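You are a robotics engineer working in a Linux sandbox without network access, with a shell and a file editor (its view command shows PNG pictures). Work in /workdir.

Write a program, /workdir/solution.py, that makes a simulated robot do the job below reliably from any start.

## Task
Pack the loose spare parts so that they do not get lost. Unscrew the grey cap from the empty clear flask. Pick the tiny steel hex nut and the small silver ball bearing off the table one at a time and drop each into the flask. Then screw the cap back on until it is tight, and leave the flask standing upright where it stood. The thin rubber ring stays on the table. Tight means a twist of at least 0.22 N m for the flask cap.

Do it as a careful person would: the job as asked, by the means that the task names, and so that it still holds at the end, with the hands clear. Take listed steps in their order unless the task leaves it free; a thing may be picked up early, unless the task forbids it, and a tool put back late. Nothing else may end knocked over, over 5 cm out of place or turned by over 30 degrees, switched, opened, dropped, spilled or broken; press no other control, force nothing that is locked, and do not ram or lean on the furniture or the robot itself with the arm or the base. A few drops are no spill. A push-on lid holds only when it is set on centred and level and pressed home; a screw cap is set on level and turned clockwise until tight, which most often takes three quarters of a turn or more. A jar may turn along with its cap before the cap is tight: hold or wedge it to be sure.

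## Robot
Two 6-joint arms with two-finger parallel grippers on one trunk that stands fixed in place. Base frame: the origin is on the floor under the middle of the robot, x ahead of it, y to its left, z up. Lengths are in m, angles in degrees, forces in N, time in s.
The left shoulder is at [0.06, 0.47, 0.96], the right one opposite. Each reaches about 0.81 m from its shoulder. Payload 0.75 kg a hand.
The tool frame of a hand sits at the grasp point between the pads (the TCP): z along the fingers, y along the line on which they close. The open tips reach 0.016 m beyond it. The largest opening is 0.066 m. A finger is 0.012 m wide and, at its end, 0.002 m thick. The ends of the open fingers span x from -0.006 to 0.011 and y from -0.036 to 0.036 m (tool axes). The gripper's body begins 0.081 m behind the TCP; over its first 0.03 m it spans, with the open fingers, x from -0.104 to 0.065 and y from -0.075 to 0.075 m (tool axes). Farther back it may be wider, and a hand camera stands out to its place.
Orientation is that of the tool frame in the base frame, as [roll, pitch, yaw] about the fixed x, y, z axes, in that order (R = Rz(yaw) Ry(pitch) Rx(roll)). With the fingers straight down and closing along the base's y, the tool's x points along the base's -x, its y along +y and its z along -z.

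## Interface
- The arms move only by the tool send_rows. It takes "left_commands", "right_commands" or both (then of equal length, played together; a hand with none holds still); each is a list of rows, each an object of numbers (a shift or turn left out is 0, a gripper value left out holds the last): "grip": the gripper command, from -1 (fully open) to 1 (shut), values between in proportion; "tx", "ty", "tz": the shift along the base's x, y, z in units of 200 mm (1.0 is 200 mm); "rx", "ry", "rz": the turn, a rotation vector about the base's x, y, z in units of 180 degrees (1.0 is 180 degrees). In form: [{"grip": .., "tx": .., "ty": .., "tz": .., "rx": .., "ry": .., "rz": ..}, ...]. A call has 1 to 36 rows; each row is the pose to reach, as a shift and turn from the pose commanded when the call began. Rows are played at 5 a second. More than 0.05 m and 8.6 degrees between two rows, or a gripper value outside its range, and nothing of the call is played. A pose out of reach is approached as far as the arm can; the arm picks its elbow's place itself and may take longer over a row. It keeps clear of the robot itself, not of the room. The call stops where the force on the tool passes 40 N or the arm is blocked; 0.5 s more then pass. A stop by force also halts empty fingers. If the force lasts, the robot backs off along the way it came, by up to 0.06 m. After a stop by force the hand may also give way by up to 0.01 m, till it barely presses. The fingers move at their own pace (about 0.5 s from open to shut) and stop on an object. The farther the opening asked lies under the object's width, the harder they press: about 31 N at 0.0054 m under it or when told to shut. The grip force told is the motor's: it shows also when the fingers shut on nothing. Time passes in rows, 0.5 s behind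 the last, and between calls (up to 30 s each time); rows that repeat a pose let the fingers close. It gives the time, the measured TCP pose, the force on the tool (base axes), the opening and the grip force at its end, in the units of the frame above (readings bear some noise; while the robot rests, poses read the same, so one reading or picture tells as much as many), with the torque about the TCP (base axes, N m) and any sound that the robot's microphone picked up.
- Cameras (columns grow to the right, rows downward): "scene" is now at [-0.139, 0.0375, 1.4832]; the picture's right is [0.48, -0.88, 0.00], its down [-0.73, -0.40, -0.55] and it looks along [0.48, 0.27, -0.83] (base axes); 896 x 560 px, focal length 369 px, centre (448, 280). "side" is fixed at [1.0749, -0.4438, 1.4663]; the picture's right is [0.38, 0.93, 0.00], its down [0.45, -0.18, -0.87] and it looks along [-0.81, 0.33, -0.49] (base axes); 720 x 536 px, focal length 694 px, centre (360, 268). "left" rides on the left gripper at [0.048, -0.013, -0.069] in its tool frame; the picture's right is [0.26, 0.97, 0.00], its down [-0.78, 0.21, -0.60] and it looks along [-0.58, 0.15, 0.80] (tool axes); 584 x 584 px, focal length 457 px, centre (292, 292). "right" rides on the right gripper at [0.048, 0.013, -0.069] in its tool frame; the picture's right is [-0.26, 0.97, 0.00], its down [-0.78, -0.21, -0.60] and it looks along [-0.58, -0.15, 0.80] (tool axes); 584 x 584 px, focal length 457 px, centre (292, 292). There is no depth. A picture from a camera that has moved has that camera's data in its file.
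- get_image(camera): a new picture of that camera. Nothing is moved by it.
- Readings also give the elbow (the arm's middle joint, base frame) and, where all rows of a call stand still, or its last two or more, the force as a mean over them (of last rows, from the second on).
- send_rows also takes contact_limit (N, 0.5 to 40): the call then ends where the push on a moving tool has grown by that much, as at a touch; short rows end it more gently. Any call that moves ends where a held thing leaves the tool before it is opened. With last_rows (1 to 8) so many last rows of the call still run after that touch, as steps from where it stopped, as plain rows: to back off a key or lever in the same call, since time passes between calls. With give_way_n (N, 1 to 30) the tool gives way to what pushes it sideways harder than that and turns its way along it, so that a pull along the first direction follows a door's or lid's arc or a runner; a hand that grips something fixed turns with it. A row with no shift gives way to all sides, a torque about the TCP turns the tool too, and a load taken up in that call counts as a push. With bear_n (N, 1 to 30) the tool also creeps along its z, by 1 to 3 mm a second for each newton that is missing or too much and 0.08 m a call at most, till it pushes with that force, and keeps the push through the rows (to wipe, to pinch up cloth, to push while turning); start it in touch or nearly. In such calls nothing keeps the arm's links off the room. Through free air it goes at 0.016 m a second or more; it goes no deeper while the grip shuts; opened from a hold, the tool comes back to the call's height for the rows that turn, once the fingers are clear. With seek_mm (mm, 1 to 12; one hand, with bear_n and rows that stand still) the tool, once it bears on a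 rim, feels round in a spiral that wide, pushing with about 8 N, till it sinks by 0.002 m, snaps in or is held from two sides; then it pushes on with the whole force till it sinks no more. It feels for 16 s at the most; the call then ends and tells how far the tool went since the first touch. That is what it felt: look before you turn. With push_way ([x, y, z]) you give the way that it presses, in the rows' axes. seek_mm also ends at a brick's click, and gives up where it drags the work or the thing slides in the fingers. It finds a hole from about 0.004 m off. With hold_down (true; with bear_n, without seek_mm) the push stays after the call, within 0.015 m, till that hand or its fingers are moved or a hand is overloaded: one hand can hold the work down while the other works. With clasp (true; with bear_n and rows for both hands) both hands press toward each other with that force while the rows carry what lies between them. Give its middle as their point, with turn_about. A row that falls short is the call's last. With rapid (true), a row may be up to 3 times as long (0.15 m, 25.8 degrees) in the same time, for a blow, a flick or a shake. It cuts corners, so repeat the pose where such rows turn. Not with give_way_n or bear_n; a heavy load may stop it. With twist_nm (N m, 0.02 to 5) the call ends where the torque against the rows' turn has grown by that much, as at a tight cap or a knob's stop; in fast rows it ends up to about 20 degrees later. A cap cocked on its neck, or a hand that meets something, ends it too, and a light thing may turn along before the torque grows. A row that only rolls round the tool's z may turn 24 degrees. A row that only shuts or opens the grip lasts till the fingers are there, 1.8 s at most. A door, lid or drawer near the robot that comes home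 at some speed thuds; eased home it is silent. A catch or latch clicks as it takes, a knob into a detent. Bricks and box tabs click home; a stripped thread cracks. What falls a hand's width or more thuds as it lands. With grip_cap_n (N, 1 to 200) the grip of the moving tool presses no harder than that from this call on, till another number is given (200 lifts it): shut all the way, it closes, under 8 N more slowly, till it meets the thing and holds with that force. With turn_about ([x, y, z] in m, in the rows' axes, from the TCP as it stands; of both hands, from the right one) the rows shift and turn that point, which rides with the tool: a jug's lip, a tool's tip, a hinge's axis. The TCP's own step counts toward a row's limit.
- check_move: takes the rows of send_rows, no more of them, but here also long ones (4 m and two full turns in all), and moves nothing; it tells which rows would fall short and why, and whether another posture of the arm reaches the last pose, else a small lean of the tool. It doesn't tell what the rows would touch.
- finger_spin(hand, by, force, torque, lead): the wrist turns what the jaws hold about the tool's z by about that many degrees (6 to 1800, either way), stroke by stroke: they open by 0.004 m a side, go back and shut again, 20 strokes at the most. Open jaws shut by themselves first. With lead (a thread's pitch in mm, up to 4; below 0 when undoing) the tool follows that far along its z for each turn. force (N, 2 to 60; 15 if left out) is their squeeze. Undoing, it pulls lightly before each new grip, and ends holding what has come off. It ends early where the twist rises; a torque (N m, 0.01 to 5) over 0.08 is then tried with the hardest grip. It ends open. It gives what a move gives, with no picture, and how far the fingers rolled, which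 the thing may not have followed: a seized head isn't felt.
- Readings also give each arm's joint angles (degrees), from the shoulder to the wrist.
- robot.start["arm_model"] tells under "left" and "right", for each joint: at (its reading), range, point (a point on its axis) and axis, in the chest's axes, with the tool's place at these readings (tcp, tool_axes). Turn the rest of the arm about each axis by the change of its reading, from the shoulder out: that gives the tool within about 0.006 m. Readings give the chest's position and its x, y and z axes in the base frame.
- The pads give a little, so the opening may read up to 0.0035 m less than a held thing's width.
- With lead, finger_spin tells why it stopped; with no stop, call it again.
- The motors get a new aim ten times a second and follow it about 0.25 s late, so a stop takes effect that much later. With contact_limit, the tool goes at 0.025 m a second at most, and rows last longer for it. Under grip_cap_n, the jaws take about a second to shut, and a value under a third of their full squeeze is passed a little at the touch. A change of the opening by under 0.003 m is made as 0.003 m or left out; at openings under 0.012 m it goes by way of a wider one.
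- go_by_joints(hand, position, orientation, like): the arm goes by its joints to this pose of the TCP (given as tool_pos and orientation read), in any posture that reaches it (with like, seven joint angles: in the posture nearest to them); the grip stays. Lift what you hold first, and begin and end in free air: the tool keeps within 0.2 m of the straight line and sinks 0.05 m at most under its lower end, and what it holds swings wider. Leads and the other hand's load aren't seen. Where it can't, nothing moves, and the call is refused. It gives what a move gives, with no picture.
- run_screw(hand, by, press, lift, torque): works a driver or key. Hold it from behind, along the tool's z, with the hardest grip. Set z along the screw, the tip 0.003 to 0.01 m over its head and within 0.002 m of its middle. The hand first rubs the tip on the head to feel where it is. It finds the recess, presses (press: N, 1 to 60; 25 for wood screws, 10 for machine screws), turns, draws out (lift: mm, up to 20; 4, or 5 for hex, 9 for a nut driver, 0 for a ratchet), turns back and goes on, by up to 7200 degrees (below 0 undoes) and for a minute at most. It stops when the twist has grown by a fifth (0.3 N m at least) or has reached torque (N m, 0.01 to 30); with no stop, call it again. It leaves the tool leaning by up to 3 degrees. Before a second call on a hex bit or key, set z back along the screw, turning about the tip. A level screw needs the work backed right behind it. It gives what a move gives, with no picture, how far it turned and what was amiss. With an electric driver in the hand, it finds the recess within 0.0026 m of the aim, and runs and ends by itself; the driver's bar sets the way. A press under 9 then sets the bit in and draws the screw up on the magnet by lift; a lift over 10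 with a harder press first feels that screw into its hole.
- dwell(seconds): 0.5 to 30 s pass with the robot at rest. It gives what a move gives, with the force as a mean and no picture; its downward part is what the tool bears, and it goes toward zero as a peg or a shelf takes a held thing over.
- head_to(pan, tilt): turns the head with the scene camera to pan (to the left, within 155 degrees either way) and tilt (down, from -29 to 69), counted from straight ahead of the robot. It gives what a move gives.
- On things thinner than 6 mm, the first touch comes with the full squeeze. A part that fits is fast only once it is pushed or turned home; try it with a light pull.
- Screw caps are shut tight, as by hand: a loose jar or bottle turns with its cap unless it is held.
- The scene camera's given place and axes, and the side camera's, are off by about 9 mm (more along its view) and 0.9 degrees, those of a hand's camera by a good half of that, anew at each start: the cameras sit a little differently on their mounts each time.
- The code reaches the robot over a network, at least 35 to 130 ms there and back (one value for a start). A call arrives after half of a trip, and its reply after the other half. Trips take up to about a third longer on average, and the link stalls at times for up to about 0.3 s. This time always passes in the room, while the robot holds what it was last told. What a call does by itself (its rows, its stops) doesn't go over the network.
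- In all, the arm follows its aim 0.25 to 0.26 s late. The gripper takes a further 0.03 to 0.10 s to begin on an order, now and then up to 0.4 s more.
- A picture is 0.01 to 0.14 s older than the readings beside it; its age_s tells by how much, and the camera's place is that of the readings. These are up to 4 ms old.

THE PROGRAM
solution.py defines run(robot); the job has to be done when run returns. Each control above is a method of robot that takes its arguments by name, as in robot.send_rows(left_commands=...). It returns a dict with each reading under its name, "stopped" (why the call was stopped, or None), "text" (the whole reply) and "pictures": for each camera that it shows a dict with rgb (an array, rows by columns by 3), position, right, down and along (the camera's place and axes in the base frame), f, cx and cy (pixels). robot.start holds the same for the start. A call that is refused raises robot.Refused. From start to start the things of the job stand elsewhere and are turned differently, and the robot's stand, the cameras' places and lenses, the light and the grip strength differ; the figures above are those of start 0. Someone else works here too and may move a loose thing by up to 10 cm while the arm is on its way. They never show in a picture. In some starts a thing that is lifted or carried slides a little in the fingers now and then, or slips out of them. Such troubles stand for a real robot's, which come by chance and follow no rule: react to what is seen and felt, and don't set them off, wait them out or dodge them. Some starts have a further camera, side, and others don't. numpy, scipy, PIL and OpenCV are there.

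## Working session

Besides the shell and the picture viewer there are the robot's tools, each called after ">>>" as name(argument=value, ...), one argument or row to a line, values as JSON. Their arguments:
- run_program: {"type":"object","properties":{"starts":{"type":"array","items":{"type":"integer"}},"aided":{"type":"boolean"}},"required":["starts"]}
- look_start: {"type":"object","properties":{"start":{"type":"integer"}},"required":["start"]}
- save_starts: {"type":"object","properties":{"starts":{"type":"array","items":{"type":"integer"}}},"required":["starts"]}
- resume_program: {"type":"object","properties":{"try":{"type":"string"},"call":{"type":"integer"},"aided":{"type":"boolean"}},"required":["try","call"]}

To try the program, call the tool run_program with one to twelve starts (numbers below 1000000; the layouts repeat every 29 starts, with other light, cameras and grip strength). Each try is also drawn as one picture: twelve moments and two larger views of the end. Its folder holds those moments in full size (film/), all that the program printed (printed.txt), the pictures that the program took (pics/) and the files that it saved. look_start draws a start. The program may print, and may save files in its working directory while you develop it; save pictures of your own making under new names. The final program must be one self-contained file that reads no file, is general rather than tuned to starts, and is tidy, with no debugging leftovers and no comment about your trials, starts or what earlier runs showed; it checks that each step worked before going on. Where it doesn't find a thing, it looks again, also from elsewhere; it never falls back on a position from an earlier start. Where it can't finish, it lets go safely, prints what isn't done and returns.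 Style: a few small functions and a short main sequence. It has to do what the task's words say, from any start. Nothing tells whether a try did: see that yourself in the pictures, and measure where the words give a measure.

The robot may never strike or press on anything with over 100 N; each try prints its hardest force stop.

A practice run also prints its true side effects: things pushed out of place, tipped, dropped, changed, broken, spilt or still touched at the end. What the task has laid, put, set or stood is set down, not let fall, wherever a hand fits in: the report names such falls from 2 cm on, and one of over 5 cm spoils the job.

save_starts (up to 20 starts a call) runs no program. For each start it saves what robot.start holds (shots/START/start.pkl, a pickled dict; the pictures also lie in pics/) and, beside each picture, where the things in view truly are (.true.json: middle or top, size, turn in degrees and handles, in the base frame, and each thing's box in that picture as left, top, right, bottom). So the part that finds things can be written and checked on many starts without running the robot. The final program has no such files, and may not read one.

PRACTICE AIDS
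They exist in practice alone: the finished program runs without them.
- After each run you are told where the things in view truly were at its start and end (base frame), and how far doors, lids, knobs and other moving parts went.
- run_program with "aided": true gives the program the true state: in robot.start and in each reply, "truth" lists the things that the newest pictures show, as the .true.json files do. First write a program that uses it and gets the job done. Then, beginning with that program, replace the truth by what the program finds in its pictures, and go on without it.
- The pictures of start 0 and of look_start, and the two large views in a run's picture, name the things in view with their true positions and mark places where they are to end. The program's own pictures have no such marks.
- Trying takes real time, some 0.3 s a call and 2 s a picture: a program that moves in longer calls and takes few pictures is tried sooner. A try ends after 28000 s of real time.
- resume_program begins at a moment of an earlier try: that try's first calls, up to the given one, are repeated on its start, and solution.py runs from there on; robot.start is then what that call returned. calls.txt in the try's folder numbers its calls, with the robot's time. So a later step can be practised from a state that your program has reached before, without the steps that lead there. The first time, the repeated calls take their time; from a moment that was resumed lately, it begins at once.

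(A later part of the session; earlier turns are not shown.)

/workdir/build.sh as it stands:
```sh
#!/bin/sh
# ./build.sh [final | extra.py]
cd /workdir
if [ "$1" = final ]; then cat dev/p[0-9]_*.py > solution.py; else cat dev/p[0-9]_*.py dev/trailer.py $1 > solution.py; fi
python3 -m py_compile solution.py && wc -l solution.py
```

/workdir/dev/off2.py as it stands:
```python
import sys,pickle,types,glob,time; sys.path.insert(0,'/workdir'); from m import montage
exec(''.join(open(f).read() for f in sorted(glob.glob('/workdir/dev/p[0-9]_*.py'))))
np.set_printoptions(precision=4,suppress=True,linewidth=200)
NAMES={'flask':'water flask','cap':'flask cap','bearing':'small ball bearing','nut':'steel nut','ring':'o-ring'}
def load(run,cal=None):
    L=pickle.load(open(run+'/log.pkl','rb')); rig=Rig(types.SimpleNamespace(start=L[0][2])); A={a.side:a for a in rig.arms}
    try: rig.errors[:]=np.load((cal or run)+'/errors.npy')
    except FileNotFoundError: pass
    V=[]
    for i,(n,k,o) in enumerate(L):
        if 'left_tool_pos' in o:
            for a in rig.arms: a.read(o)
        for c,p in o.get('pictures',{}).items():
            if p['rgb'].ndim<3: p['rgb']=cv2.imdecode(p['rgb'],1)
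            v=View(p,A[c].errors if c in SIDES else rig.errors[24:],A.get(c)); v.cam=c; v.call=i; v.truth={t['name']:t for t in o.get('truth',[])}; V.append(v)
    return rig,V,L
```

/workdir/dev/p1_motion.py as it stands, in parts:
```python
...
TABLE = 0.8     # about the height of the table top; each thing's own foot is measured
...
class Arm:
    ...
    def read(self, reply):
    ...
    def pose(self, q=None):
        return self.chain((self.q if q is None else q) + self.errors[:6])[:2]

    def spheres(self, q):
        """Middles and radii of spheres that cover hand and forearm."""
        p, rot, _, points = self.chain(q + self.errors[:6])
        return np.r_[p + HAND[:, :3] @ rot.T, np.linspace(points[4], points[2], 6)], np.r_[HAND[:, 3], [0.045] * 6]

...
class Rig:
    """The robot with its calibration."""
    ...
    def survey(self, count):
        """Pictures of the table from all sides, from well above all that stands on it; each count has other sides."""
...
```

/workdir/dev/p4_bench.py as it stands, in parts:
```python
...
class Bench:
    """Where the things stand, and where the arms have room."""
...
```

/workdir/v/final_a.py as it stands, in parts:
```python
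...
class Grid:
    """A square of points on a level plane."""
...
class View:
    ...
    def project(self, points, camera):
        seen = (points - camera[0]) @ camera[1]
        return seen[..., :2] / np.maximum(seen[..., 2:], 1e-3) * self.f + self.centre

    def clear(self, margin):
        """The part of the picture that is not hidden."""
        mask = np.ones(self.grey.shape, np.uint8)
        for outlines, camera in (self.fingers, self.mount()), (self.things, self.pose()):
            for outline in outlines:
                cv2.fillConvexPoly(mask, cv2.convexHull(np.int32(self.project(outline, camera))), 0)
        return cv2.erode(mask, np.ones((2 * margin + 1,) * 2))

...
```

View /workdir/s2918.png

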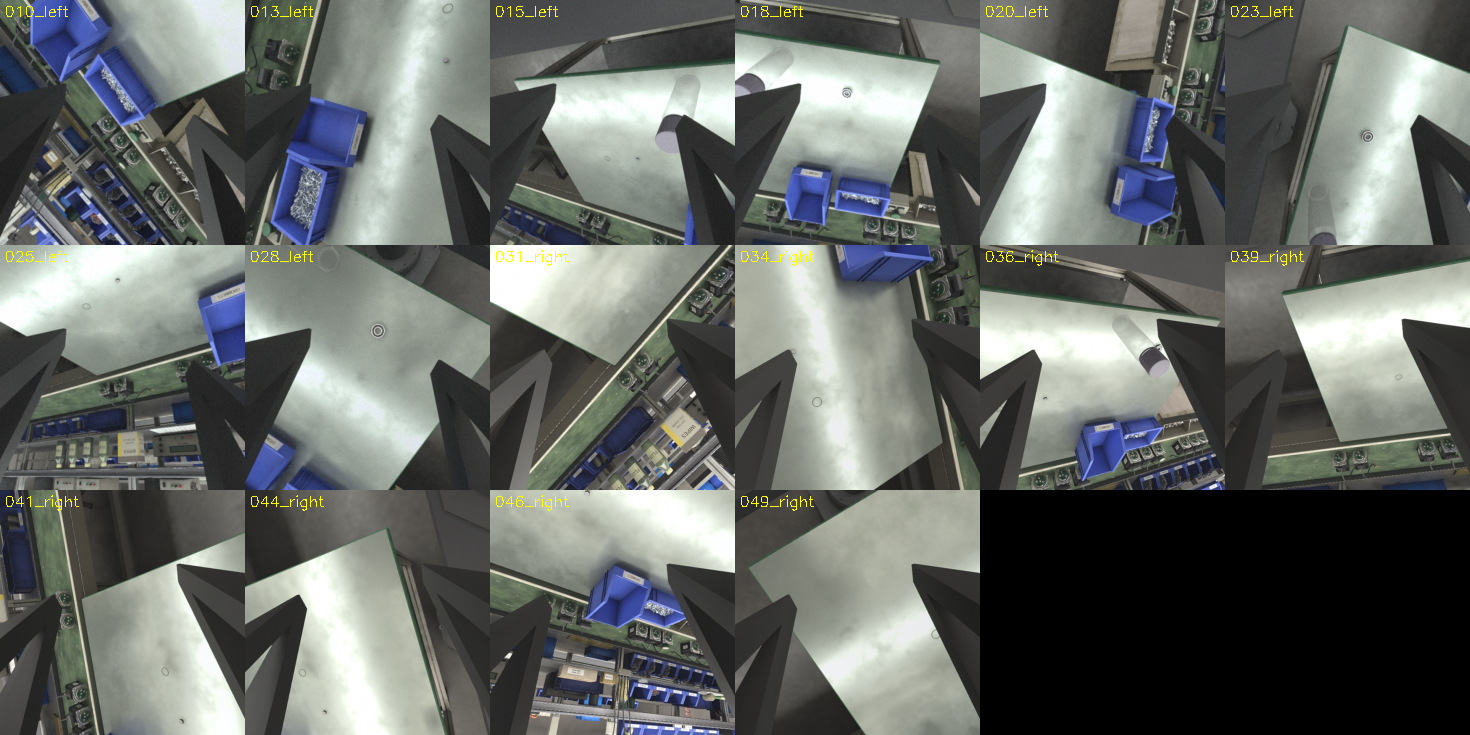

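```bash
cd /workdir; python3 - <<'E'
import glob,re
top=[]
for f in sorted(glob.glob('runs/0[23]*/log.txt')):
    L=[l for l in open(f) if ' search ' in l]
    by={}
    for l in L:
        m=re.match(r'(\d+) search (\w+) \[(.*?)\] (\S+)',l); by.setdefault(int(m[1]),[]).append((m[2],round(float(m[3].split()[2]),2),float(m[4])))
    for c,v in by.items(): top.append((f.split('/')[1],c,v))
import numpy as np
first=[t[2][0][2] for t in top if t[1]<60]
print('first surveys',len(first),np.sort(first)[:25])
later=[t for t in top if t[1]>=60]
for t in sorted(later,key=lambda t:t[2][0][2]): print(t[0],t[1],[(a,c) for a,b,c in t[2]])
E
./build.sh
```

```text
first surveys 98 [0.51 0.58 0.58 0.59 0.59 0.59 0.59 0.6  0.6  0.6  0.61 0.64 0.64 0.65
 0.65 0.67 0.67 0.67 0.68 0.68 0.69 0.69 0.7  0.7  0.7 ]
024_start2 281 [('cap', 0.21), ('flask', 0.33), ('cap', 0.25), ('ring', 0.47)]
024_start3 377 [('cap', 0.21), ('flask', 0.58), ('cap', 0.8), ('ring', 0.4)]
028_start17 219 [('cap', 0.21), ('flask', 0.47), ('cap', 0.79), ('bearing', 0.69), ('ring', 0.46)]
029_start2 137 [('cap', 0.21), ('flask', 0.5), ('cap', 0.77), ('bearing', 0.47), ('ring', 0.46)]
022_start33 121 [('cap', 0.22), ('flask', 0.68), ('cap', 0.76), ('bearing', 0.63), ('ring', 0.47), ('nut', 0.34)]
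024_start2 441 [('cap', 0.22), ('flask', 0.63), ('cap', 0.26), ('ring', 0.51)]
024_start2 521 [('cap', 0.22), ('flask', 0.43), ('cap', 0.25), ('ring', 0.46)]
024_start3 227 [('cap', 0.22), ('flask', 0.58), ('cap', 0.8), ('ring', 0.39)]
024_start3 276 [('cap', 0.22), ('flask', 0.51), ('cap', 0.8), ('ring', 0.41)]
024_start3 426 [('cap', 0.22), ('flask', 0.5), ('cap', 0.8), ('ring', 0.41)]
025_start58 299 [('cap', 0.22), ('flask', 0.57), ('cap', 0.78), ('bearing', 0.64), ('ring', 0.48), ('nut', 0.35)]
027_start66 262 [('cap', 0.22), ('flask', 0.63), ('cap', 0.73), ('ring', 0.38)]
028_start2 373 [('cap', 0.22), ('flask', 0.65), ('cap', 0.77), ('bearing', 0.65), ('ring', 0.45)]
028_start4 217 [('cap', 0.22), ('flask', 0.59), ('cap', 0.8), ('bearing', 0.74), ('ring', 0.61)]
028_start5 210 [('cap', 0.22), ('flask', 0.64), ('cap', 0.77), ('bearing', 0.71), ('ring', 0.34)]
029_start16 147 [('cap', 0.22), ('flask', 0.68), ('cap', 0.81), ('bearing', 0.68), ('ring', 0.55), ('nut', 0.27)]
029_start16 230 [('cap', 0.22), ('flask', 0.59), ('cap', 0.81), ('bearing', 0.69), ('ring', 0.56)]
030_start21 218 [('cap', 0.22), ('flask', 0.66), ('cap', 0.79), ('bearing', 0.68), ('ring', 0.49)]
030_start21 275 [('cap', 0.22), ('flask', 0.59), ('cap', 0.8), ('bearing', 0.32), ('ring', 0.49)]
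022_start29 118 [('cap', 0.23), ('flask', 0.6), ('cap', 0.77), ('bearing', 0.69), ('ring', 0.48), ('nut', 0.26)]
024_start1 563 [('cap', 0.23), ('flask', 0.68), ('cap', 0.28), ('ring', 0.54)]
024_start2 111 [('cap', 0.23), ('flask', 0.37), ('cap', 0.23), ('bearing', 0.62), ('ring', 0.46), ('nut', 0.13)]
024_start2 201 [('cap', 0.23), ('flask', 0.62), ('cap', 0.26), ('ring', 0.48)]
024_start2 321 [('cap', 0.23), ('flask', 0.63), ('cap', 0.26), ('ring', 0.5)]
024_start3 121 [('cap', 0.23), ('flask', 0.62), ('cap', 0.81), ('bearing', 0.61), ('ring', 0.48), ('nut', 0.22)]
024_start7 195 [('cap', 0.23), ('flask', 0.63), ('cap', 0.26), ('ring', 0.52)]
024_start7 315 [('cap', 0.23), ('flask', 0.63), ('cap', 0.27), ('ring', 0.52)]
025_start58 127 [('cap', 0.23), ('flask', 0.61), ('cap', 0.77), ('bearing', 0.67), ('ring', 0.52), ('nut', 0.28)]
025_start58 170 [('cap', 0.23), ('flask', 0.57), ('cap', 0.78), ('bearing', 0.64), ('ring', 0.49), ('nut', 0.34)]
025_start58 256 [('cap', 0.23), ('flask', 0.61), ('cap', 0.78), ('bearing', 0.68), ('ring', 0.53), ('nut', 0.33)]
028_start13 125 [('cap', 0.23), ('flask', 0.6), ('cap', 0.8), ('bearing', 0.63), ('ring', 0.58), ('nut', 0.43)]
028_start19 198 [('cap', 0.23), ('flask', 0.61), ('cap', 0.77), ('bearing', 0.64), ('ring', 0.47)]
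028_start19 255 [('cap', 0.23), ('flask', 0.54), ('cap', 0.76), ('bearing', 0.53), ('ring', 0.48)]
028_start9 133 [('cap', 0.23), ('flask', 0.68), ('cap', 0.78), ('bearing', 0.74), ('ring', 0.5), ('nut', 0.11)]
029_start1 214 [('cap', 0.23), ('flask', 0.67), ('cap', 0.8), ('bearing', 0.68), ('ring', 0.56)]
029_start12 216 [('cap', 0.23), ('flask', 0.51), ('cap', 0.78), ('bearing', 0.71), ('ring', 0.51)]
030_start21 355 [('cap', 0.23), ('flask', 0.66), ('cap', 0.79), ('bearing', 0.34), ('ring', 0.5)]
030_start22 132 [('cap', 0.23), ('flask', 0.42), ('cap', 0.81), ('bearing', 0.6), ('ring', 0.5), ('nut', 0.34)]
030_start23 124 [('cap', 0.23), ('flask', 0.6), ('cap', 0.79), ('bearing', 0.51), ('ring', 0.45), ('nut', 0.23)]
021_start24 123 [('cap', 0.24), ('flask', 0.66), ('cap', 0.81), ('bearing', 0.7), ('ring', 0.52), ('nut', 0.24)]
024_start1 180 [('cap', 0.24), ('flask', 0.68), ('cap', 0.29), ('bearing', 0.75), ('ring', 0.55)]
024_start1 443 [('cap', 0.24), ('flask', 0.69), ('cap', 0.28), ('ring', 0.54)]
024_start13 121 [('cap', 0.24), ('flask', 0.61), ('cap', 0.81), ('bearing', 0.64), ('ring', 0.58), ('nut', 0.37)]
024_start13 486 [('cap', 0.24), ('flask', 0.61), ('cap', 0.79), ('ring', 0.59)]
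024_start22 186 [('cap', 0.24), ('flask', 0.5), ('cap', 0.23), ('ring', 0.49)]
024_start22 266 [('cap', 0.24), ('flask', 0.61), ('cap', 0.26), ('ring', 0.49)]
024_start22 466 [('cap', 0.24), ('flask', 0.64), ('cap', 0.3), ('ring', 0.48)]
024_start7 435 [('cap', 0.24), ('flask', 0.63), ('cap', 0.27), ('ring', 0.5)]
025_start57 173 [('cap', 0.24), ('flask', 0.61), ('cap', 0.76), ('bearing', 0.73), ('ring', 0.53), ('nut', 0.29)]
027_start72 130 [('cap', 0.24), ('flask', 0.29), ('cap', 0.8), ('bearing', 0.73), ('ring', 0.49), ('nut', 0.26)]
028_start15 231 [('cap', 0.24), ('flask', 0.66), ('cap', 0.79), ('bearing', 0.74), ('ring', 0.49)]
028_start5 131 [('cap', 0.24), ('flask', 0.35), ('cap', 0.8), ('bearing', 0.58), ('ring', 0.38), ('nut', 0.21)]
028_start9 195 [('cap', 0.24), ('flask', 0.68), ('cap', 0.81), ('bearing', 0.71), ('ring', 0.49), ('nut', 0.35)]
029_start11 215 [('cap', 0.24), ('flask', 0.65), ('cap', 0.75), ('bearing', 0.7), ('ring', 0.4)]
029_start13 333 [('cap', 0.24), ('flask', 0.72), ('cap', 0.8), ('bearing', 0.66), ('ring', 0.6)]
029_start18 136 [('cap', 0.24), ('flask', 0.61), ('cap', 0.79), ('bearing', 0.73), ('ring', 0.4), ('nut', 0.3)]
029_start18 186 [('cap', 0.24), ('flask', 0.66), ('cap', 0.81), ('bearing', 0.73), ('ring', 0.44), ('nut', 0.37)]
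029_start18 287 [('cap', 0.24), ('flask', 0.61), ('cap', 0.78), ('bearing', 0.74), ('ring', 0.39), ('nut', 0.31)]
029_start18 337 [('cap', 0.24), ('flask', 0.66), ('cap', 0.82), ('bearing', 0.72), ('ring', 0.43), ('nut', 0.36)]
029_start18 433 [('cap', 0.24), ('flask', 0.6), ('cap', 0.79), ('bearing', 0.71), ('ring', 0.4), ('nut', 0.32)]
029_start18 489 [('cap', 0.24), ('flask', 0.66), ('cap', 0.82), ('bearing', 0.67), ('ring', 0.43), ('nut', 0.36)]
029_start18 590 [('cap', 0.24), ('flask', 0.6), ('cap', 0.79), ('bearing', 0.71), ('ring', 0.4), ('nut', 0.31)]
029_start9 133 [('cap', 0.24), ('flask', 0.7), ('cap', 0.76), ('bearing', 0.75), ('ring', 0.49), ('nut', 0.21)]
030_start18 124 [('cap', 0.24), ('flask', 0.61), ('cap', 0.79), ('bearing', 0.73), ('ring', 0.4), ('nut', 0.29)]
030_start18 181 [('cap', 0.24), ('flask', 0.66), ('cap', 0.81), ('bearing', 0.72), ('ring', 0.41), ('nut', 0.36)]
030_start21 395 [('cap', 0.24), ('flask', 0.59), ('cap', 0.8), ('bearing', 0.31), ('ring', 0.49)]
030_start22 210 [('cap', 0.24), ('flask', 0.7), ('cap', 0.76), ('bearing', 0.67), ('ring', 0.52)]
030_start23 180 [('cap', 0.24), ('flask', 0.57), ('cap', 0.8), ('bearing', 0.68), ('ring', 0.44), ('nut', 0.13)]
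030_start23 319 [('cap', 0.24), ('flask', 0.62), ('cap', 0.79), ('bearing', 0.6), ('ring', 0.44)]
030_start25 230 [('cap', 0.24), ('flask', 0.64), ('cap', 0.72), ('bearing', 0.59), ('ring', 0.47)]
021_start18 122 [('cap', 0.25), ('flask', 0.61), ('cap', 0.78), ('bearing', 0.75), ('ring', 0.41), ('nut', 0.25)]
021_start23 134 [('cap', 0.25), ('flask', 0.62), ('cap', 0.79), ('bearing', 0.59), ('ring', 0.47), ('nut', 0.18)]
024_start1 113 [('cap', 0.25), ('flask', 0.62), ('cap', 0.26), ('bearing', 0.69), ('ring', 0.53), ('nut', 0.29)]
024_start1 323 [('cap', 0.25), ('flask', 0.68), ('cap', 0.28), ('ring', 0.53)]
024_start13 357 [('cap', 0.25), ('flask', 0.49), ('cap', 0.81), ('ring', 0.52)]
024_start22 226 [('cap', 0.25), ('flask', 0.67), ('cap', 0.3), ('ring', 0.47)]
024_start22 346 [('cap', 0.25), ('flask', 0.65), ('cap', 0.3), ('ring', 0.48)]
024_start22 386 [('cap', 0.25), ('flask', 0.58), ('cap', 0.27), ('ring', 0.51)]
024_start22 506 [('cap', 0.25), ('flask', 0.62), ('cap', 0.27), ('ring', 0.5)]
024_start7 355 [('cap', 0.25), ('flask', 0.6), ('cap', 0.27), ('ring', 0.53)]
024_start7 475 [('cap', 0.25), ('flask', 0.6), ('cap', 0.26), ('ring', 0.52)]
024_start9 179 [('cap', 0.25), ('flask', 0.68), ('cap', 0.74), ('ring', 0.47)]
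024_start9 329 [('cap', 0.25), ('flask', 0.68), ('cap', 0.74), ('ring', 0.49)]
025_start57 123 [('cap', 0.25), ('flask', 0.61), ('cap', 0.77), ('bearing', 0.57), ('ring', 0.47), ('nut', 0.23)]
025_start62 123 [('cap', 0.25), ('flask', 0.65), ('cap', 0.76), ('bearing', 0.6), ('ring', 0.44), ('nut', 0.31)]
027_start66 123 [('cap', 0.25), ('flask', 0.34), ('cap', 0.81), ('bearing', 0.69), ('ring', 0.43), ('nut', 0.24)]
027_start69 169 [('cap', 0.25), ('flask', 0.63), ('cap', 0.75), ('bearing', 0.72), ('ring', 0.39), ('nut', 0.08)]
027_start69 212 [('cap', 0.25), ('flask', 0.64), ('cap', 0.78), ('bearing', 0.72), ('ring', 0.44), ('nut', 0.06)]
027_start71 149 [('cap', 0.25), ('flask', 0.63), ('cap', 0.8), ('bearing', 0.63), ('ring', 0.58)]
028_start19 309 [('cap', 0.25), ('flask', 0.6), ('cap', 0.66), ('bearing', 0.7), ('ring', 0.45)]
028_start2 132 [('cap', 0.25), ('flask', 0.65), ('cap', 0.78), ('bearing', 0.59), ('ring', 0.47), ('nut', 0.24)]
028_start2 198 [('cap', 0.25), ('flask', 0.49), ('cap', 0.76), ('bearing', 0.64), ('ring', 0.52), ('nut', 0.15)]
028_start3 152 [('cap', 0.25), ('flask', 0.64), ('cap', 0.81), ('bearing', 0.65), ('ring', 0.48)]
028_start7 227 [('cap', 0.25), ('flask', 0.63), ('cap', 0.74), ('bearing', 0.63), ('ring', 0.5)]
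029_start1 270 [('cap', 0.25), ('flask', 0.52), ('cap', 0.81), ('bearing', 0.34), ('ring', 0.52)]
029_start1 350 [('cap', 0.25), ('flask', 0.68), ('cap', 0.8), ('bearing', 0.39), ('ring', 0.54)]
029_start1 430 [('cap', 0.25), ('flask', 0.6), ('cap', 0.81), ('bearing', 0.36), ('ring', 0.54)]
029_start10 288 [('cap', 0.25), ('flask', 0.33), ('cap', 0.78), ('bearing', 0.67), ('ring', 0.47), ('nut', 0.22)]
029_start10 337 [('cap', 0.25), ('flask', 0.68), ('cap', 0.77), ('bearing', 0.7), ('ring', 0.39), ('nut', 0.2)]
029_start10 518 [('cap', 0.25), ('flask', 0.66), ('cap', 0.76), ('bearing', 0.64), ('ring', 0.4), ('nut', 0.29)]
029_start10 668 [('cap', 0.25), ('flask', 0.66), ('cap', 0.76), ('bearing', 0.66), ('ring', 0.4), ('nut', 0.28)]
029_start12 134 [('cap', 0.25), ('flask', 0.66), ('cap', 0.74), ('bearing', 0.68), ('ring', 0.46), ('nut', 0.37)]
029_start13 133 [('cap', 0.25), ('flask', 0.61), ('cap', 0.81), ('bearing', 0.68), ('ring', 0.58), ('nut', 0.32)]
029_start18 640 [('cap', 0.25), ('flask', 0.67), ('cap', 0.81), ('bearing', 0.69), ('ring', 0.45), ('nut', 0.39)]
029_start2 194 [('cap', 0.25), ('flask', 0.57), ('cap', 0.73), ('bearing', 0.57), ('ring', 0.48)]
029_start8 230 [('cap', 0.25), ('flask', 0.62), ('cap', 0.79), ('bearing', 0.72), ('ring', 0.49)]
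029_start9 212 [('cap', 0.25), ('flask', 0.68), ('cap', 0.81), ('bearing', 0.73), ('ring', 0.5)]
030_start10 220 [('cap', 0.25), ('flask', 0.64), ('cap', 0.79), ('bearing', 0.71), ('ring', 0.44), ('nut', 0.31)]
030_start10 316 [('cap', 0.25), ('flask', 0.65), ('cap', 0.79), ('bearing', 0.65), ('ring', 0.45)]
030_start13 137 [('cap', 0.25), ('flask', 0.61), ('cap', 0.8), ('bearing', 0.66), ('ring', 0.58), ('nut', 0.25)]
030_start20 205 [('cap', 0.25), ('flask', 0.7), ('cap', 0.78), ('bearing', 0.67), ('ring', 0.48)]
030_start21 132 [('cap', 0.25), ('flask', 0.6), ('cap', 0.81), ('bearing', 0.71), ('ring', 0.5), ('nut', 0.29)]
030_start23 236 [('cap', 0.25), ('flask', 0.49), ('cap', 0.79), ('bearing', 0.62), ('ring', 0.37), ('nut', 0.18)]
030_start24 129 [('cap', 0.25), ('flask', 0.66), ('cap', 0.81), ('bearing', 0.7), ('ring', 0.51), ('nut', 0.3)]
030_start24 225 [('cap', 0.25), ('flask', 0.68), ('cap', 0.81), ('bearing', 0.66), ('ring', 0.56)]
030_start25 135 [('cap', 0.25), ('flask', 0.65), ('cap', 0.65), ('bearing', 0.71), ('ring', 0.47), ('nut', 0.25)]
030_start27 215 [('cap', 0.25), ('flask', 0.7), ('cap', 0.75), ('bearing', 0.71), ('ring', 0.56)]
021_start17 157 [('cap', 0.26), ('flask', 0.63), ('cap', 0.79), ('bearing', 0.71), ('ring', 0.41)]
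021_start23 204 [('cap', 0.26), ('flask', 0.58), ('cap', 0.79), ('bearing', 0.72), ('ring', 0.48)]
024_start1 523 [('cap', 0.26), ('flask', 0.63), ('cap', 0.27), ('ring', 0.5)]
024_start13 232 [('cap', 0.26), ('flask', 0.64), ('cap', 0.8), ('ring', 0.53)]
024_start13 623 [('cap', 0.26), ('flask', 0.64), ('cap', 0.8), ('ring', 0.52)]
024_start2 401 [('cap', 0.26), ('flask', 0.39), ('cap', 0.25), ('ring', 0.43)]
024_start22 306 [('cap', 0.26), ('flask', 0.58), ('cap', 0.24), ('ring', 0.48)]
024_start22 426 [('cap', 0.26), ('flask', 0.56), ('cap', 0.24), ('ring', 0.49)]
024_start3 327 [('cap', 0.26), ('flask', 0.62), ('cap', 0.72), ('ring', 0.49)]
024_start6 111 [('cap', 0.26), ('flask', 0.62), ('cap', 0.77), ('bearing', 0.72), ('ring', 0.55), ('nut', 0.27)]
024_start6 546 [('cap', 0.26), ('flask', 0.63), ('cap', 0.76), ('ring', 0.56)]
024_start7 235 [('cap', 0.26), ('flask', 0.6), ('cap', 0.26), ('ring', 0.53)]
024_start9 379 [('cap', 0.26), ('flask', 0.69), ('cap', 0.78), ('ring', 0.49)]
025_start53 182 [('cap', 0.26), ('flask', 0.56), ('cap', 0.81), ('bearing', 0.64), ('ring', 0.49), ('nut', 0.34)]
025_start57 274 [('cap', 0.26), ('flask', 0.6), ('cap', 0.77), ('bearing', 0.61), ('ring', 0.49), ('nut', 0.19)]
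025_start58 213 [('cap', 0.26), ('flask', 0.49), ('cap', 0.78), ('bearing', 0.64), ('ring', 0.51), ('nut', 0.23)]
027_start69 129 [('cap', 0.26), ('flask', 0.54), ('cap', 0.79), ('bearing', 0.64), ('ring', 0.41), ('nut', 0.04)]
027_start69 298 [('cap', 0.26), ('flask', 0.63), ('cap', 0.76), ('bearing', 0.71), ('ring', 0.39), ('nut', 0.05)]
027_start69 338 [('cap', 0.26), ('flask', 0.65), ('cap', 0.78), ('bearing', 0.71), ('ring', 0.43), ('nut', 0.07)]
028_start17 137 [('cap', 0.26), ('flask', 0.65), ('cap', 0.8), ('bearing', 0.66), ('ring', 0.42), ('nut', 0.28)]
028_start2 263 [('cap', 0.26), ('flask', 0.5), ('cap', 0.72), ('bearing', 0.58), ('ring', 0.48), ('nut', 0.24)]
028_start4 136 [('cap', 0.26), ('flask', 0.66), ('cap', 0.76), ('bearing', 0.61), ('ring', 0.56), ('nut', 0.3)]
028_start6 215 [('cap', 0.26), ('flask', 0.69), ('cap', 0.76), ('bearing', 0.74), ('ring', 0.54)]
029_start1 390 [('cap', 0.26), ('flask', 0.53), ('cap', 0.81), ('bearing', 0.34), ('ring', 0.51)]
029_start10 188 [('cap', 0.26), ('flask', 0.66), ('cap', 0.77), ('bearing', 0.71), ('ring', 0.39), ('nut', 0.27)]
029_start11 134 [('cap', 0.26), ('flask', 0.59), ('cap', 0.79), ('bearing', 0.67), ('ring', 0.4), ('nut', 0.19)]
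029_start13 230 [('cap', 0.26), ('flask', 0.74), ('cap', 0.79), ('bearing', 0.67), ('ring', 0.55)]
029_start13 287 [('cap', 0.26), ('flask', 0.73), ('cap', 0.81), ('bearing', 0.66), ('ring', 0.55)]
029_start13 443 [('cap', 0.26), ('flask', 0.74), ('cap', 0.81), ('bearing', 0.66), ('ring', 0.55)]
029_start19 151 [('cap', 0.26), ('flask', 0.61), ('cap', 0.67), ('bearing', 0.54), ('ring', 0.45)]
029_start8 135 [('cap', 0.26), ('flask', 0.51), ('cap', 0.78), ('bearing', 0.73), ('ring', 0.48), ('nut', 0.28)]
030_start21 315 [('cap', 0.26), ('flask', 0.62), ('cap', 0.81), ('bearing', 0.34), ('ring', 0.5)]
030_start21 435 [('cap', 0.26), ('flask', 0.62), ('cap', 0.81), ('bearing', 0.34), ('ring', 0.51)]
030_start26 217 [('cap', 0.26), ('flask', 0.62), ('cap', 0.78), ('bearing', 0.66), ('ring', 0.36)]
030_start26 289 [('cap', 0.26), ('flask', 0.64), ('cap', 0.75), ('bearing', 0.63), ('ring', 0.4)]
030_start28 164 [('cap', 0.26), ('flask', 0.59), ('cap', 0.76), ('bearing', 0.67), ('ring', 0.47)]
021_start11 121 [('cap', 0.27), ('flask', 0.57), ('cap', 0.8), ('bearing', 0.66), ('ring', 0.43), ('nut', 0.21)]
024_start1 363 [('cap', 0.27), ('flask', 0.57), ('cap', 0.28), ('ring', 0.51)]
024_start1 403 [('cap', 0.27), ('flask', 0.62), ('cap', 0.25), ('ring', 0.53)]
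024_start9 229 [('cap', 0.27), ('flask', 0.68), ('cap', 0.78), ('ring', 0.49)]
025_start54 141 [('cap', 0.27), ('flask', 0.63), ('cap', 0.65), ('bearing', 0.65), ('ring', 0.5)]
025_start59 124 [('cap', 0.27), ('flask', 0.61), ('cap', 0.81), ('bearing', 0.72), ('ring', 0.52), ('nut', 0.22)]
027_start69 255 [('cap', 0.27), ('flask', 0.51), ('cap', 0.78), ('bearing', 0.63), ('ring', 0.41), ('nut', 0.06)]
028_start13 182 [('cap', 0.27), ('flask', 0.58), ('cap', 0.77), ('bearing', 0.68), ('ring', 0.57), ('nut', 0.39)]
028_start13 248 [('cap', 0.27), ('flask', 0.5), ('cap', 0.8), ('bearing', 0.65), ('ring', 0.56), ('nut', 0.35)]
028_start15 134 [('cap', 0.27), ('flask', 0.65), ('cap', 0.81), ('bearing', 0.62), ('ring', 0.49), ('nut', 0.28)]
028_start19 123 [('cap', 0.27), ('flask', 0.61), ('cap', 0.66), ('bearing', 0.68), ('ring', 0.46), ('nut', 0.28)]
028_start6 131 [('cap', 0.27), ('flask', 0.63), ('cap', 0.81), ('bearing', 0.73), ('ring', 0.53), ('nut', 0.23)]
029_start13 387 [('cap', 0.27), ('flask', 0.72), ('cap', 0.8), ('bearing', 0.66), ('ring', 0.55)]
030_start20 264 [('cap', 0.27), ('flask', 0.66), ('cap', 0.75), ('bearing', 0.63), ('ring', 0.51)]
022_start50 146 [('cap', 0.28), ('flask', 0.61), ('cap', 0.81), ('bearing', 0.67), ('ring', 0.51)]
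024_start1 283 [('cap', 0.28), ('flask', 0.63), ('cap', 0.26), ('ring', 0.53)]
024_start13 748 [('cap', 0.28), ('flask', 0.49), ('cap', 0.82), ('ring', 0.51)]
028_start1 135 [('cap', 0.28), ('flask', 0.61), ('cap', 0.81), ('bearing', 0.68), ('ring', 0.52), ('nut', 0.25)]
029_start1 146 [('cap', 0.28), ('flask', 0.63), ('cap', 0.81), ('bearing', 0.7), ('ring', 0.52), ('nut', 0.23)]
029_start1 310 [('cap', 0.28), ('flask', 0.61), ('cap', 0.81), ('bearing', 0.36), ('ring', 0.53)]
030_start13 235 [('cap', 0.28), ('flask', 0.56), ('cap', 0.79), ('bearing', 0.61), ('ring', 0.56)]
024_start6 279 [('cap', 0.29), ('flask', 0.7), ('cap', 0.83), ('ring', 0.53)]
024_start6 672 [('cap', 0.29), ('flask', 0.7), ('cap', 0.83), ('ring', 0.55)]
025_start53 132 [('cap', 0.29), ('flask', 0.67), ('cap', 0.81), ('bearing', 0.71), ('ring', 0.45), ('nut', 0.38)]
029_start10 137 [('cap', 0.29), ('flask', 0.31), ('cap', 0.78), ('bearing', 0.66), ('ring', 0.48), ('nut', 0.27)]
029_start18 387 [('cap', 0.29), ('flask', 0.6), ('cap', 0.78), ('bearing', 0.72), ('ring', 0.42), ('nut', 0.31)]
029_start18 690 [('cap', 0.29), ('flask', 0.59), ('cap', 0.78), ('bearing', 0.68), ('ring', 0.42), ('nut', 0.31)]
025_start57 224 [('cap', 0.3), ('flask', 0.51), ('cap', 0.8), ('bearing', 0.67), ('ring', 0.47), ('nut', 0.28)]
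029_start18 540 [('cap', 0.3), ('flask', 0.59), ('cap', 0.78), ('bearing', 0.68), ('ring', 0.43), ('nut', 0.34)]
030_start18 278 [('cap', 0.3), ('flask', 0.54), ('cap', 0.78), ('bearing', 0.68), ('ring', 0.42)]
030_start27 136 [('cap', 0.3), ('flask', 0.46), ('cap', 0.8), ('bearing', 0.66), ('ring', 0.55), ('nut', 0.33)]
029_start18 236 [('cap', 0.31), ('flask', 0.55), ('cap', 0.78), ('bearing', 0.72), ('ring', 0.43), ('nut', 0.31)]
022_start38 119 [('cap', 0.33), ('flask', 0.72), ('cap', 0.79), ('bearing', 0.75), ('ring', 0.45), ('nut', 0.27)]
030_start10 146 [('cap', 0.33), ('flask', 0.3), ('cap', 0.79), ('bearing', 0.67), ('ring', 0.49), ('nut', 0.27)]
028_start7 132 [('cap', 0.35), ('flask', 0.25), ('cap', 0.79), ('bearing', 0.67), ('ring', 0.53), ('nut', 0.13)]
024_start1 243 [('cap', 0.37), ('flask', 0.52), ('cap', 0.28), ('ring', 0.51)]
024_start2 241 [('cap', 0.37), ('flask', 0.57), ('cap', 0.25), ('ring', 0.47)]
024_start2 361 [('cap', 0.38), ('flask', 0.6), ('cap', 0.25), ('ring', 0.48)]
024_start2 481 [('cap', 0.38), ('flask', 0.6), ('cap', 0.25), ('ring', 0.49)]
024_start7 275 [('cap', 0.38), ('flask', 0.27), ('cap', 0.29), ('ring', 0.54)]
024_start7 395 [('cap', 0.38), ('flask', 0.26), ('cap', 0.27), ('ring', 0.55)]
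024_start7 515 [('cap', 0.38), ('flask', 0.25), ('cap', 0.27), ('ring', 0.55)]
028_start9 290 [('cap', 0.38), ('flask', 0.6), ('cap', 0.78), ('bearing', 0.68), ('ring', 0.49)]
024_start6 797 [('cap', 0.39), ('flask', 0.54), ('cap', 0.81), ('ring', 0.55)]
024_start7 114 [('cap', 0.39), ('flask', 0.26), ('cap', 0.26), ('bearing', 0.65), ('ring', 0.54), ('nut', 0.17)]
029_start14 133 [('cap', 0.39), ('flask', 0.31), ('cap', 0.78), ('bearing', 0.7), ('ring', 0.49), ('nut', 0.27)]
030_start20 137 [('cap', 0.39), ('flask', 0.27), ('cap', 0.79), ('bearing', 0.63), ('ring', 0.48), ('nut', 0.26)]
031_start21 97 [('cap', 0.39), ('flask', 0.35), ('cap', 0.26), ('bearing', 0.71), ('ring', 0.5), ('nut', 0.38)]
021_start20 151 [('cap', 0.4), ('flask', 0.27), ('cap', 0.79), ('bearing', 0.6), ('ring', 0.48)]
030_start20 395 [('cap', 0.4), ('flask', 0.28), ('cap', 0.79), ('ring', 0.49)]
031_start25 108 [('cap', 0.4), ('flask', 0.23), ('cap', 0.21), ('bearing', 0.7), ('ring', 0.44), ('nut', 0.34)]
024_start1 483 [('cap', 0.41), ('flask', 0.52), ('cap', 0.27), ('ring', 0.52)]
024_start6 404 [('cap', 0.41), ('flask', 0.54), ('cap', 0.8), ('ring', 0.55)]
030_start26 133 [('cap', 0.41), ('flask', 0.28), ('cap', 0.79), ('bearing', 0.67), ('ring', 0.46), ('nut', 0.3)]
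029_start10 718 [('cap', 0.42), ('flask', 0.57), ('cap', 0.79), ('bearing', 0.64), ('ring', 0.47), ('nut', 0.22)]
027_start68 137 [('cap', 0.43), ('flask', 0.3), ('cap', 0.8), ('bearing', 0.63), ('ring', 0.54), ('nut', 0.26)]
029_start10 239 [('cap', 0.43), ('flask', 0.61), ('cap', 0.79), ('bearing', 0.66), ('ring', 0.47), ('nut', 0.25)]
029_start10 407 [('cap', 0.43), ('flask', 0.61), ('cap', 0.79), ('bearing', 0.67), ('ring', 0.44), ('nut', 0.2)]
029_start10 468 [('cap', 0.43), ('flask', 0.3), ('cap', 0.78), ('bearing', 0.63), ('ring', 0.48), ('nut', 0.29)]
029_start10 568 [('cap', 0.43), ('flask', 0.57), ('cap', 0.79), ('bearing', 0.63), ('ring', 0.47), ('nut', 0.23)]
029_start10 617 [('cap', 0.43), ('flask', 0.33), ('cap', 0.78), ('bearing', 0.62), ('ring', 0.46), ('nut', 0.27)]
024_start9 279 [('cap', 0.45), ('flask', 0.6), ('cap', 0.79), ('ring', 0.48)]
022_start27 82 [('cap', 0.67), ('bearing', 0.63), ('ring', 0.52), ('nut', 0.31)]
022_start27 124 [('cap', 0.68), ('bearing', 0.69), ('ring', 0.55), ('nut', 0.3)]
1052 solution.py
```

```bash
cd /workdir; cat > dev/x3.py <<'E'

def _MAIN(robot):
    b = Bench(Rig(robot))
    for _ in range(3):
        b.capped = True
        b.survey()
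E
./build.sh dev/x3.py
cat > dev/t32.py <<'E'
exec(open('dev/off2.py').read())
rig,V,L=load('runs/030_start21'); 
S=[v for v in V if v.call>0][:17]
def cover(views,level):
    g=Grid([0.45,0,TABLE+level],0.4,0.05); tot=0; n=0
    for v in views:
        cam=v.pose(); m=v.clear(8); ok=np.ones(g.points.shape[:2],bool)
        for d in [(0,0),(.022,0),(-.022,0),(0,.022),(0,-.022)]:
            P=g.points+[*d,0]; px=v.project(P,cam); front=((P-cam[0])@cam[1])[...,2]>.05
            u,w=np.rint(px[...,0]).astype(int),np.rint(px[...,1]).astype(int); ins=(u>=0)&(w>=0)&(u<m.shape[1])&(w<m.shape[0])&front
            ok&=ins&(m[np.clip(w,0,m.shape[0]-1),np.clip(u,0,m.shape[1]-1)]>0)
        n=n+ok; tot=tot+ok*np.minimum(1,.16/((g.points-cam[0])**2).sum(-1))
    return g,n,tot
if __name__=='__main__':
  for level in .177,.14,.005:
    g,n,t=cover(S,level); print('level',level,'  columns y =',g.points[::-1,0,1].round(2))
    for c in range(g.count-3,2,-1): print('x %.2f'%g.points[0,c,0],' '.join('%d/%.1f'%(a,b) for a,b in zip(n[::-1,c],t[::-1,c])))
  for v in S[1:9]: p,r=v.pose(); print(p,r[:,2], 'hand low',min((lambda m,r:m[:,2]-r)(*v.arm.spheres(v.q))))
E
python3 dev/t32.py
```

```text
1058 solution.py
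level 0.177   columns y = [ 0.4   0.35  0.3   0.25  0.2   0.15  0.1   0.05  0.   -0.05 -0.1  -0.15 -0.2  -0.25 -0.3  -0.35 -0.4 ]
x 0.75 5/1.8 6/2.7 6/2.8 6/2.7 6/2.8 8/4.1 5/1.8 3/1.0 5/3.4 4/2.0 4/1.3 6/2.5 5/1.8 6/2.7 6/2.9 6/2.7 5/1.8
x 0.70 5/2.1 5/2.2 7/3.9 6/3.0 6/3.0 8/4.6 5/2.5 5/2.6 5/3.6 5/3.2 5/2.5 7/3.8 6/3.0 6/3.0 7/3.9 6/2.9 5/2.1
x 0.65 4/1.9 6/3.2 7/4.2 7/4.3 7/4.3 8/5.3 6/3.7 6/3.8 7/4.8 6/3.8 6/3.7 7/4.3 7/4.3 6/3.3 7/4.2 6/3.2 6/3.1
x 0.60 5/3.0 5/3.0 5/3.1 7/4.7 7/4.7 7/4.7 6/4.0 6/4.3 7/5.3 6/4.3 6/4.2 6/3.9 7/4.7 7/4.7 6/3.6 5/3.0 5/3.0
x 0.55 5/3.1 5/3.2 6/4.2 7/5.3 5/3.3 6/4.2 5/3.8 6/4.5 7/5.5 6/4.5 6/4.5 6/4.2 6/4.1 7/5.3 6/4.2 5/3.2 5/3.1
x 0.50 4/3.0 6/4.4 6/4.4 5/3.5 5/3.5 4/2.5 4/2.9 5/3.8 7/5.8 6/4.8 5/3.8 4/2.5 5/3.5 4/2.5 6/4.4 6/4.4 5/3.3
x 0.45 4/3.1 5/4.2 5/3.7 5/3.7 4/2.7 2/0.9 2/1.0 5/4.1 5/4.2 5/4.1 3/2.0 2/0.9 3/1.7 4/2.7 5/3.7 5/4.2 4/3.1
x 0.40 4/3.2 4/3.2 4/3.3 4/3.3 4/2.9 2/1.1 2/1.2 4/3.3 4/3.3 4/3.3 4/3.2 2/1.0 3/1.9 4/2.8 4/3.3 4/3.2 3/2.2
x 0.35 3/2.2 2/1.3 4/3.3 5/4.3 4/3.3 2/1.2 2/1.3 3/2.3 3/2.3 3/2.3 3/2.3 2/1.2 4/3.0 4/3.3 4/3.3 2/1.3 3/2.2
x 0.30 2/1.3 4/3.3 4/3.3 3/2.3 2/1.3 1/0.3 2/1.3 3/2.4 3/2.4 3/2.4 3/2.3 2/1.3 2/1.3 3/2.3 4/3.3 4/3.3 3/2.3
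x 0.25 3/2.3 3/2.3 3/2.3 3/2.3 2/1.4 1/0.4 1/0.4 3/2.4 3/2.4 3/2.4 2/1.4 1/0.4 2/1.4 2/1.3 3/2.3 3/2.3 3/2.3
x 0.20 2/1.3 2/1.3 2/1.3 2/1.4 2/1.4 2/1.4 2/1.4 2/1.4 3/2.4 2/1.4 2/1.4 2/1.4 1/0.4 2/1.4 2/1.3 2/1.3 3/2.3
level 0.14   columns y = [ 0.4   0.35  0.3   0.25  0.2   0.15  0.1   0.05  0.   -0.05 -0.1  -0.15 -0.2  -0.25 -0.3  -0.35 -0.4 ]
x 0.75 5/1.7 7/3.1 7/3.2 7/3.3 7/3.3 8/3.9 8/3.9 7/3.5 8/4.1 8/4.1 6/2.7 8/3.9 6/2.7 6/2.6 7/3.2 7/3.1 6/2.3
x 0.70 6/2.7 7/3.6 7/3.7 7/3.8 7/3.8 8/4.4 7/3.7 7/3.6 7/4.3 7/4.3 6/3.1 8/4.4 7/3.8 7/3.8 7/3.8 7/3.6 6/2.7
x 0.65 5/2.6 6/3.0 7/4.1 7/4.2 7/4.2 7/4.0 6/3.5 6/3.6 7/4.6 7/4.6 6/3.5 8/4.9 7/4.2 7/4.2 7/4.1 6/3.0 5/2.6
x 0.60 5/2.9 5/2.9 6/3.9 8/5.5 6/3.5 7/4.5 6/3.9 6/4.1 7/5.1 7/5.1 5/3.4 7/4.5 7/4.5 8/5.5 6/3.9 5/2.9 5/2.8
x 0.55 5/3.1 6/4.1 6/4.2 7/5.2 5/3.2 7/4.9 6/4.2 6/4.4 7/5.4 7/5.4 5/3.7 6/4.1 6/3.9 7/5.2 6/4.2 6/4.1 5/3.1
x 0.50 4/2.9 6/4.3 6/4.3 5/3.4 4/2.4 3/1.4 4/2.8 5/3.7 7/5.7 6/4.7 4/2.8 3/1.4 4/2.4 6/4.4 6/4.3 6/4.3 6/4.2
x 0.45 6/5.0 5/4.1 5/3.5 5/3.6 4/2.6 4/2.6 2/1.0 4/3.0 5/4.0 5/4.0 3/2.0 2/0.9 4/2.6 5/3.6 5/3.5 6/4.5 5/4.0
x 0.40 4/3.2 4/3.2 4/3.2 6/4.8 5/3.8 3/2.0 3/2.1 4/3.2 3/2.3 4/3.2 3/2.1 2/1.0 4/2.8 6/4.8 5/3.7 4/3.2 3/2.2
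x 0.35 3/2.2 3/2.2 4/3.3 4/3.3 5/4.0 4/3.1 2/1.2 3/2.3 3/2.3 3/2.3 2/1.2 3/2.1 4/3.0 4/3.3 4/3.3 3/2.2 3/2.2
x 0.30 2/1.2 4/3.3 4/3.3 4/3.3 2/1.3 2/1.3 2/1.3 3/2.3 3/2.3 3/2.3 2/1.3 2/1.2 2/1.3 4/3.3 4/3.3 4/3.3 3/2.2
x 0.25 3/2.3 3/2.3 3/2.3 3/2.3 3/2.3 3/2.3 2/1.3 3/2.4 3/2.4 3/2.4 3/2.3 1/0.3 2/1.3 3/2.3 3/2.3 3/2.3 3/2.3
x 0.20 3/2.3 2/1.3 2/1.3 2/1.3 2/1.3 3/2.4 2/1.4 2/1.4 3/2.4 3/2.4 2/1.4 2/1.4 3/2.4 2/1.3 2/1.3 2/1.3 3/2.3
level 0.005   columns y = [ 0.4   0.35  0.3   0.25  0.2   0.15  0.1   0.05  0.   -0.05 -0.1  -0.15 -0.2  -0.25 -0.3  -0.35 -0.4 ]
x 0.75 7/2.3 7/2.4 8/3.0 8/3.1 9/3.5 9/3.5 8/3.0 8/3.1 9/3.4 9/3.4 8/3.0 9/3.5 9/3.5 8/3.1 7/2.5 7/2.4 7/2.3
x 0.70 6/2.3 8/3.3 8/3.4 8/3.4 9/3.9 7/2.8 8/3.4 8/3.4 7/3.1 9/3.8 8/3.4 9/3.9 9/4.0 8/3.5 8/3.4 8/3.3 7/2.6
x 0.65 6/2.7 7/3.4 7/3.5 8/3.9 8/3.7 7/3.1 8/3.8 8/3.8 7/3.5 7/3.5 8/3.8 8/3.7 9/4.4 8/3.9 8/3.8 7/3.4 7/3.3
x 0.60 7/3.6 7/3.8 7/3.9 6/3.0 7/3.5 6/2.8 8/4.2 8/4.3 7/3.9 7/3.8 8/4.2 6/2.8 7/3.5 8/4.4 7/3.9 7/3.8 6/3.1
x 0.55 7/4.0 6/3.5 7/4.3 6/3.3 6/3.4 6/2.7 7/3.4 5/2.6 7/4.3 7/4.2 6/3.0 6/2.7 7/3.9 6/3.4 7/4.3 7/4.2 6/3.4
x 0.50 6/3.7 6/3.8 5/2.8 5/2.8 7/3.9 6/3.0 5/2.5 5/2.8 5/3.1 5/2.8 5/2.6 6/3.0 7/3.9 7/4.0 6/3.6 6/3.8 6/3.7
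x 0.45 4/2.5 4/2.1 6/3.8 6/3.8 7/4.3 6/3.3 4/2.1 3/1.3 3/1.4 3/1.4 3/1.3 5/2.7 7/4.3 7/4.3 6/3.8 5/3.0 5/2.8
x 0.40 3/1.7 4/2.7 5/3.1 5/3.1 5/3.1 4/2.4 3/1.5 4/2.2 3/1.6 4/2.3 3/1.4 3/1.5 5/3.1 5/3.1 5/3.1 5/3.1 4/2.7
x 0.35 3/1.8 4/2.9 4/2.9 5/3.3 5/3.3 5/3.4 4/2.5 5/3.2 3/1.8 5/3.2 5/3.3 4/2.6 5/3.3 5/3.3 5/3.3 4/2.9 3/1.9
x 0.30 4/3.0 4/3.0 4/3.0 4/3.0 5/3.4 6/4.3 5/3.3 4/2.6 3/1.9 4/2.6 5/3.3 5/3.6 5/3.4 5/3.5 4/3.0 4/3.0 4/3.0
x 0.25 4/3.0 4/3.1 4/3.1 4/3.1 3/2.0 5/3.5 5/3.5 4/2.8 3/2.1 4/2.8 4/2.8 5/3.5 4/2.6 4/3.1 4/3.1 4/3.1 4/3.0
x 0.20 3/2.1 3/2.1 1/0.2 1/0.2 2/1.2 4/2.8 4/2.8 4/2.8 3/2.2 4/2.8 4/2.8 3/1.8 3/1.8 3/1.8 1/0.2 3/2.1 4/3.1
[0.334  0.3546 1.1198] [ 0.878   0.1294 -0.4609] hand low 1.0506720779874468
[0.4525 0.1086 1.2098] [ 0.5074  0.0255 -0.8613] hand low 1.1104334772652524
[0.1202 0.1558 1.1711] [ 0.5592 -0.4537 -0.6938] hand low 1.0911295276409754
[0.1222 0.3082 1.2175] [ 0.6507  0.0302 -0.7588] hand low 1.1411503232586324
[0.2573 0.3478 1.1751] [ 0.7402  0.0198 -0.6721] hand low 1.0898133503879397
[0.2188 0.3485 1.1867] [ 0.3023 -0.1425 -0.9425] hand low 1.0950845566814096
[0.2944 0.0988 1.1993] [ 0.7844 -0.4114 -0.4642] hand low 1.1401720381657732
[0.3511 0.3071 1.1756] [ 0.2251 -0.035  -0.9737] hand low 1.078363064525486
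```

>>> run_program(
  starts=[2918],
  aided=true,
)

```text
start 2918: the program ran to its end; ended at 181 s after 108 calls; force stops 0; side effects: none; picture: runs/035_start2918/film.png
truly, at the start (base frame, m): water flask middle [0.301, 0.095, 0.887], turned 97.0 degrees; small ball bearing middle [0.371, 0.252, 0.804], turned -81.0 degrees; steel nut middle [0.555, -0.065, 0.802], turned -135.0 degrees; flask cap middle [0.301, 0.095, 0.959], turned 97.0 degrees
truly, at the end (base frame, m): water flask middle [0.301, 0.095, 0.887], turned 97.0 degrees; small ball bearing middle [0.371, 0.252, 0.804], turned -81.0 degrees; steel nut middle [0.555, -0.065, 0.802], turned -135.0 degrees; flask cap middle [0.301, 0.095, 0.959], turned 97.0 degrees
```

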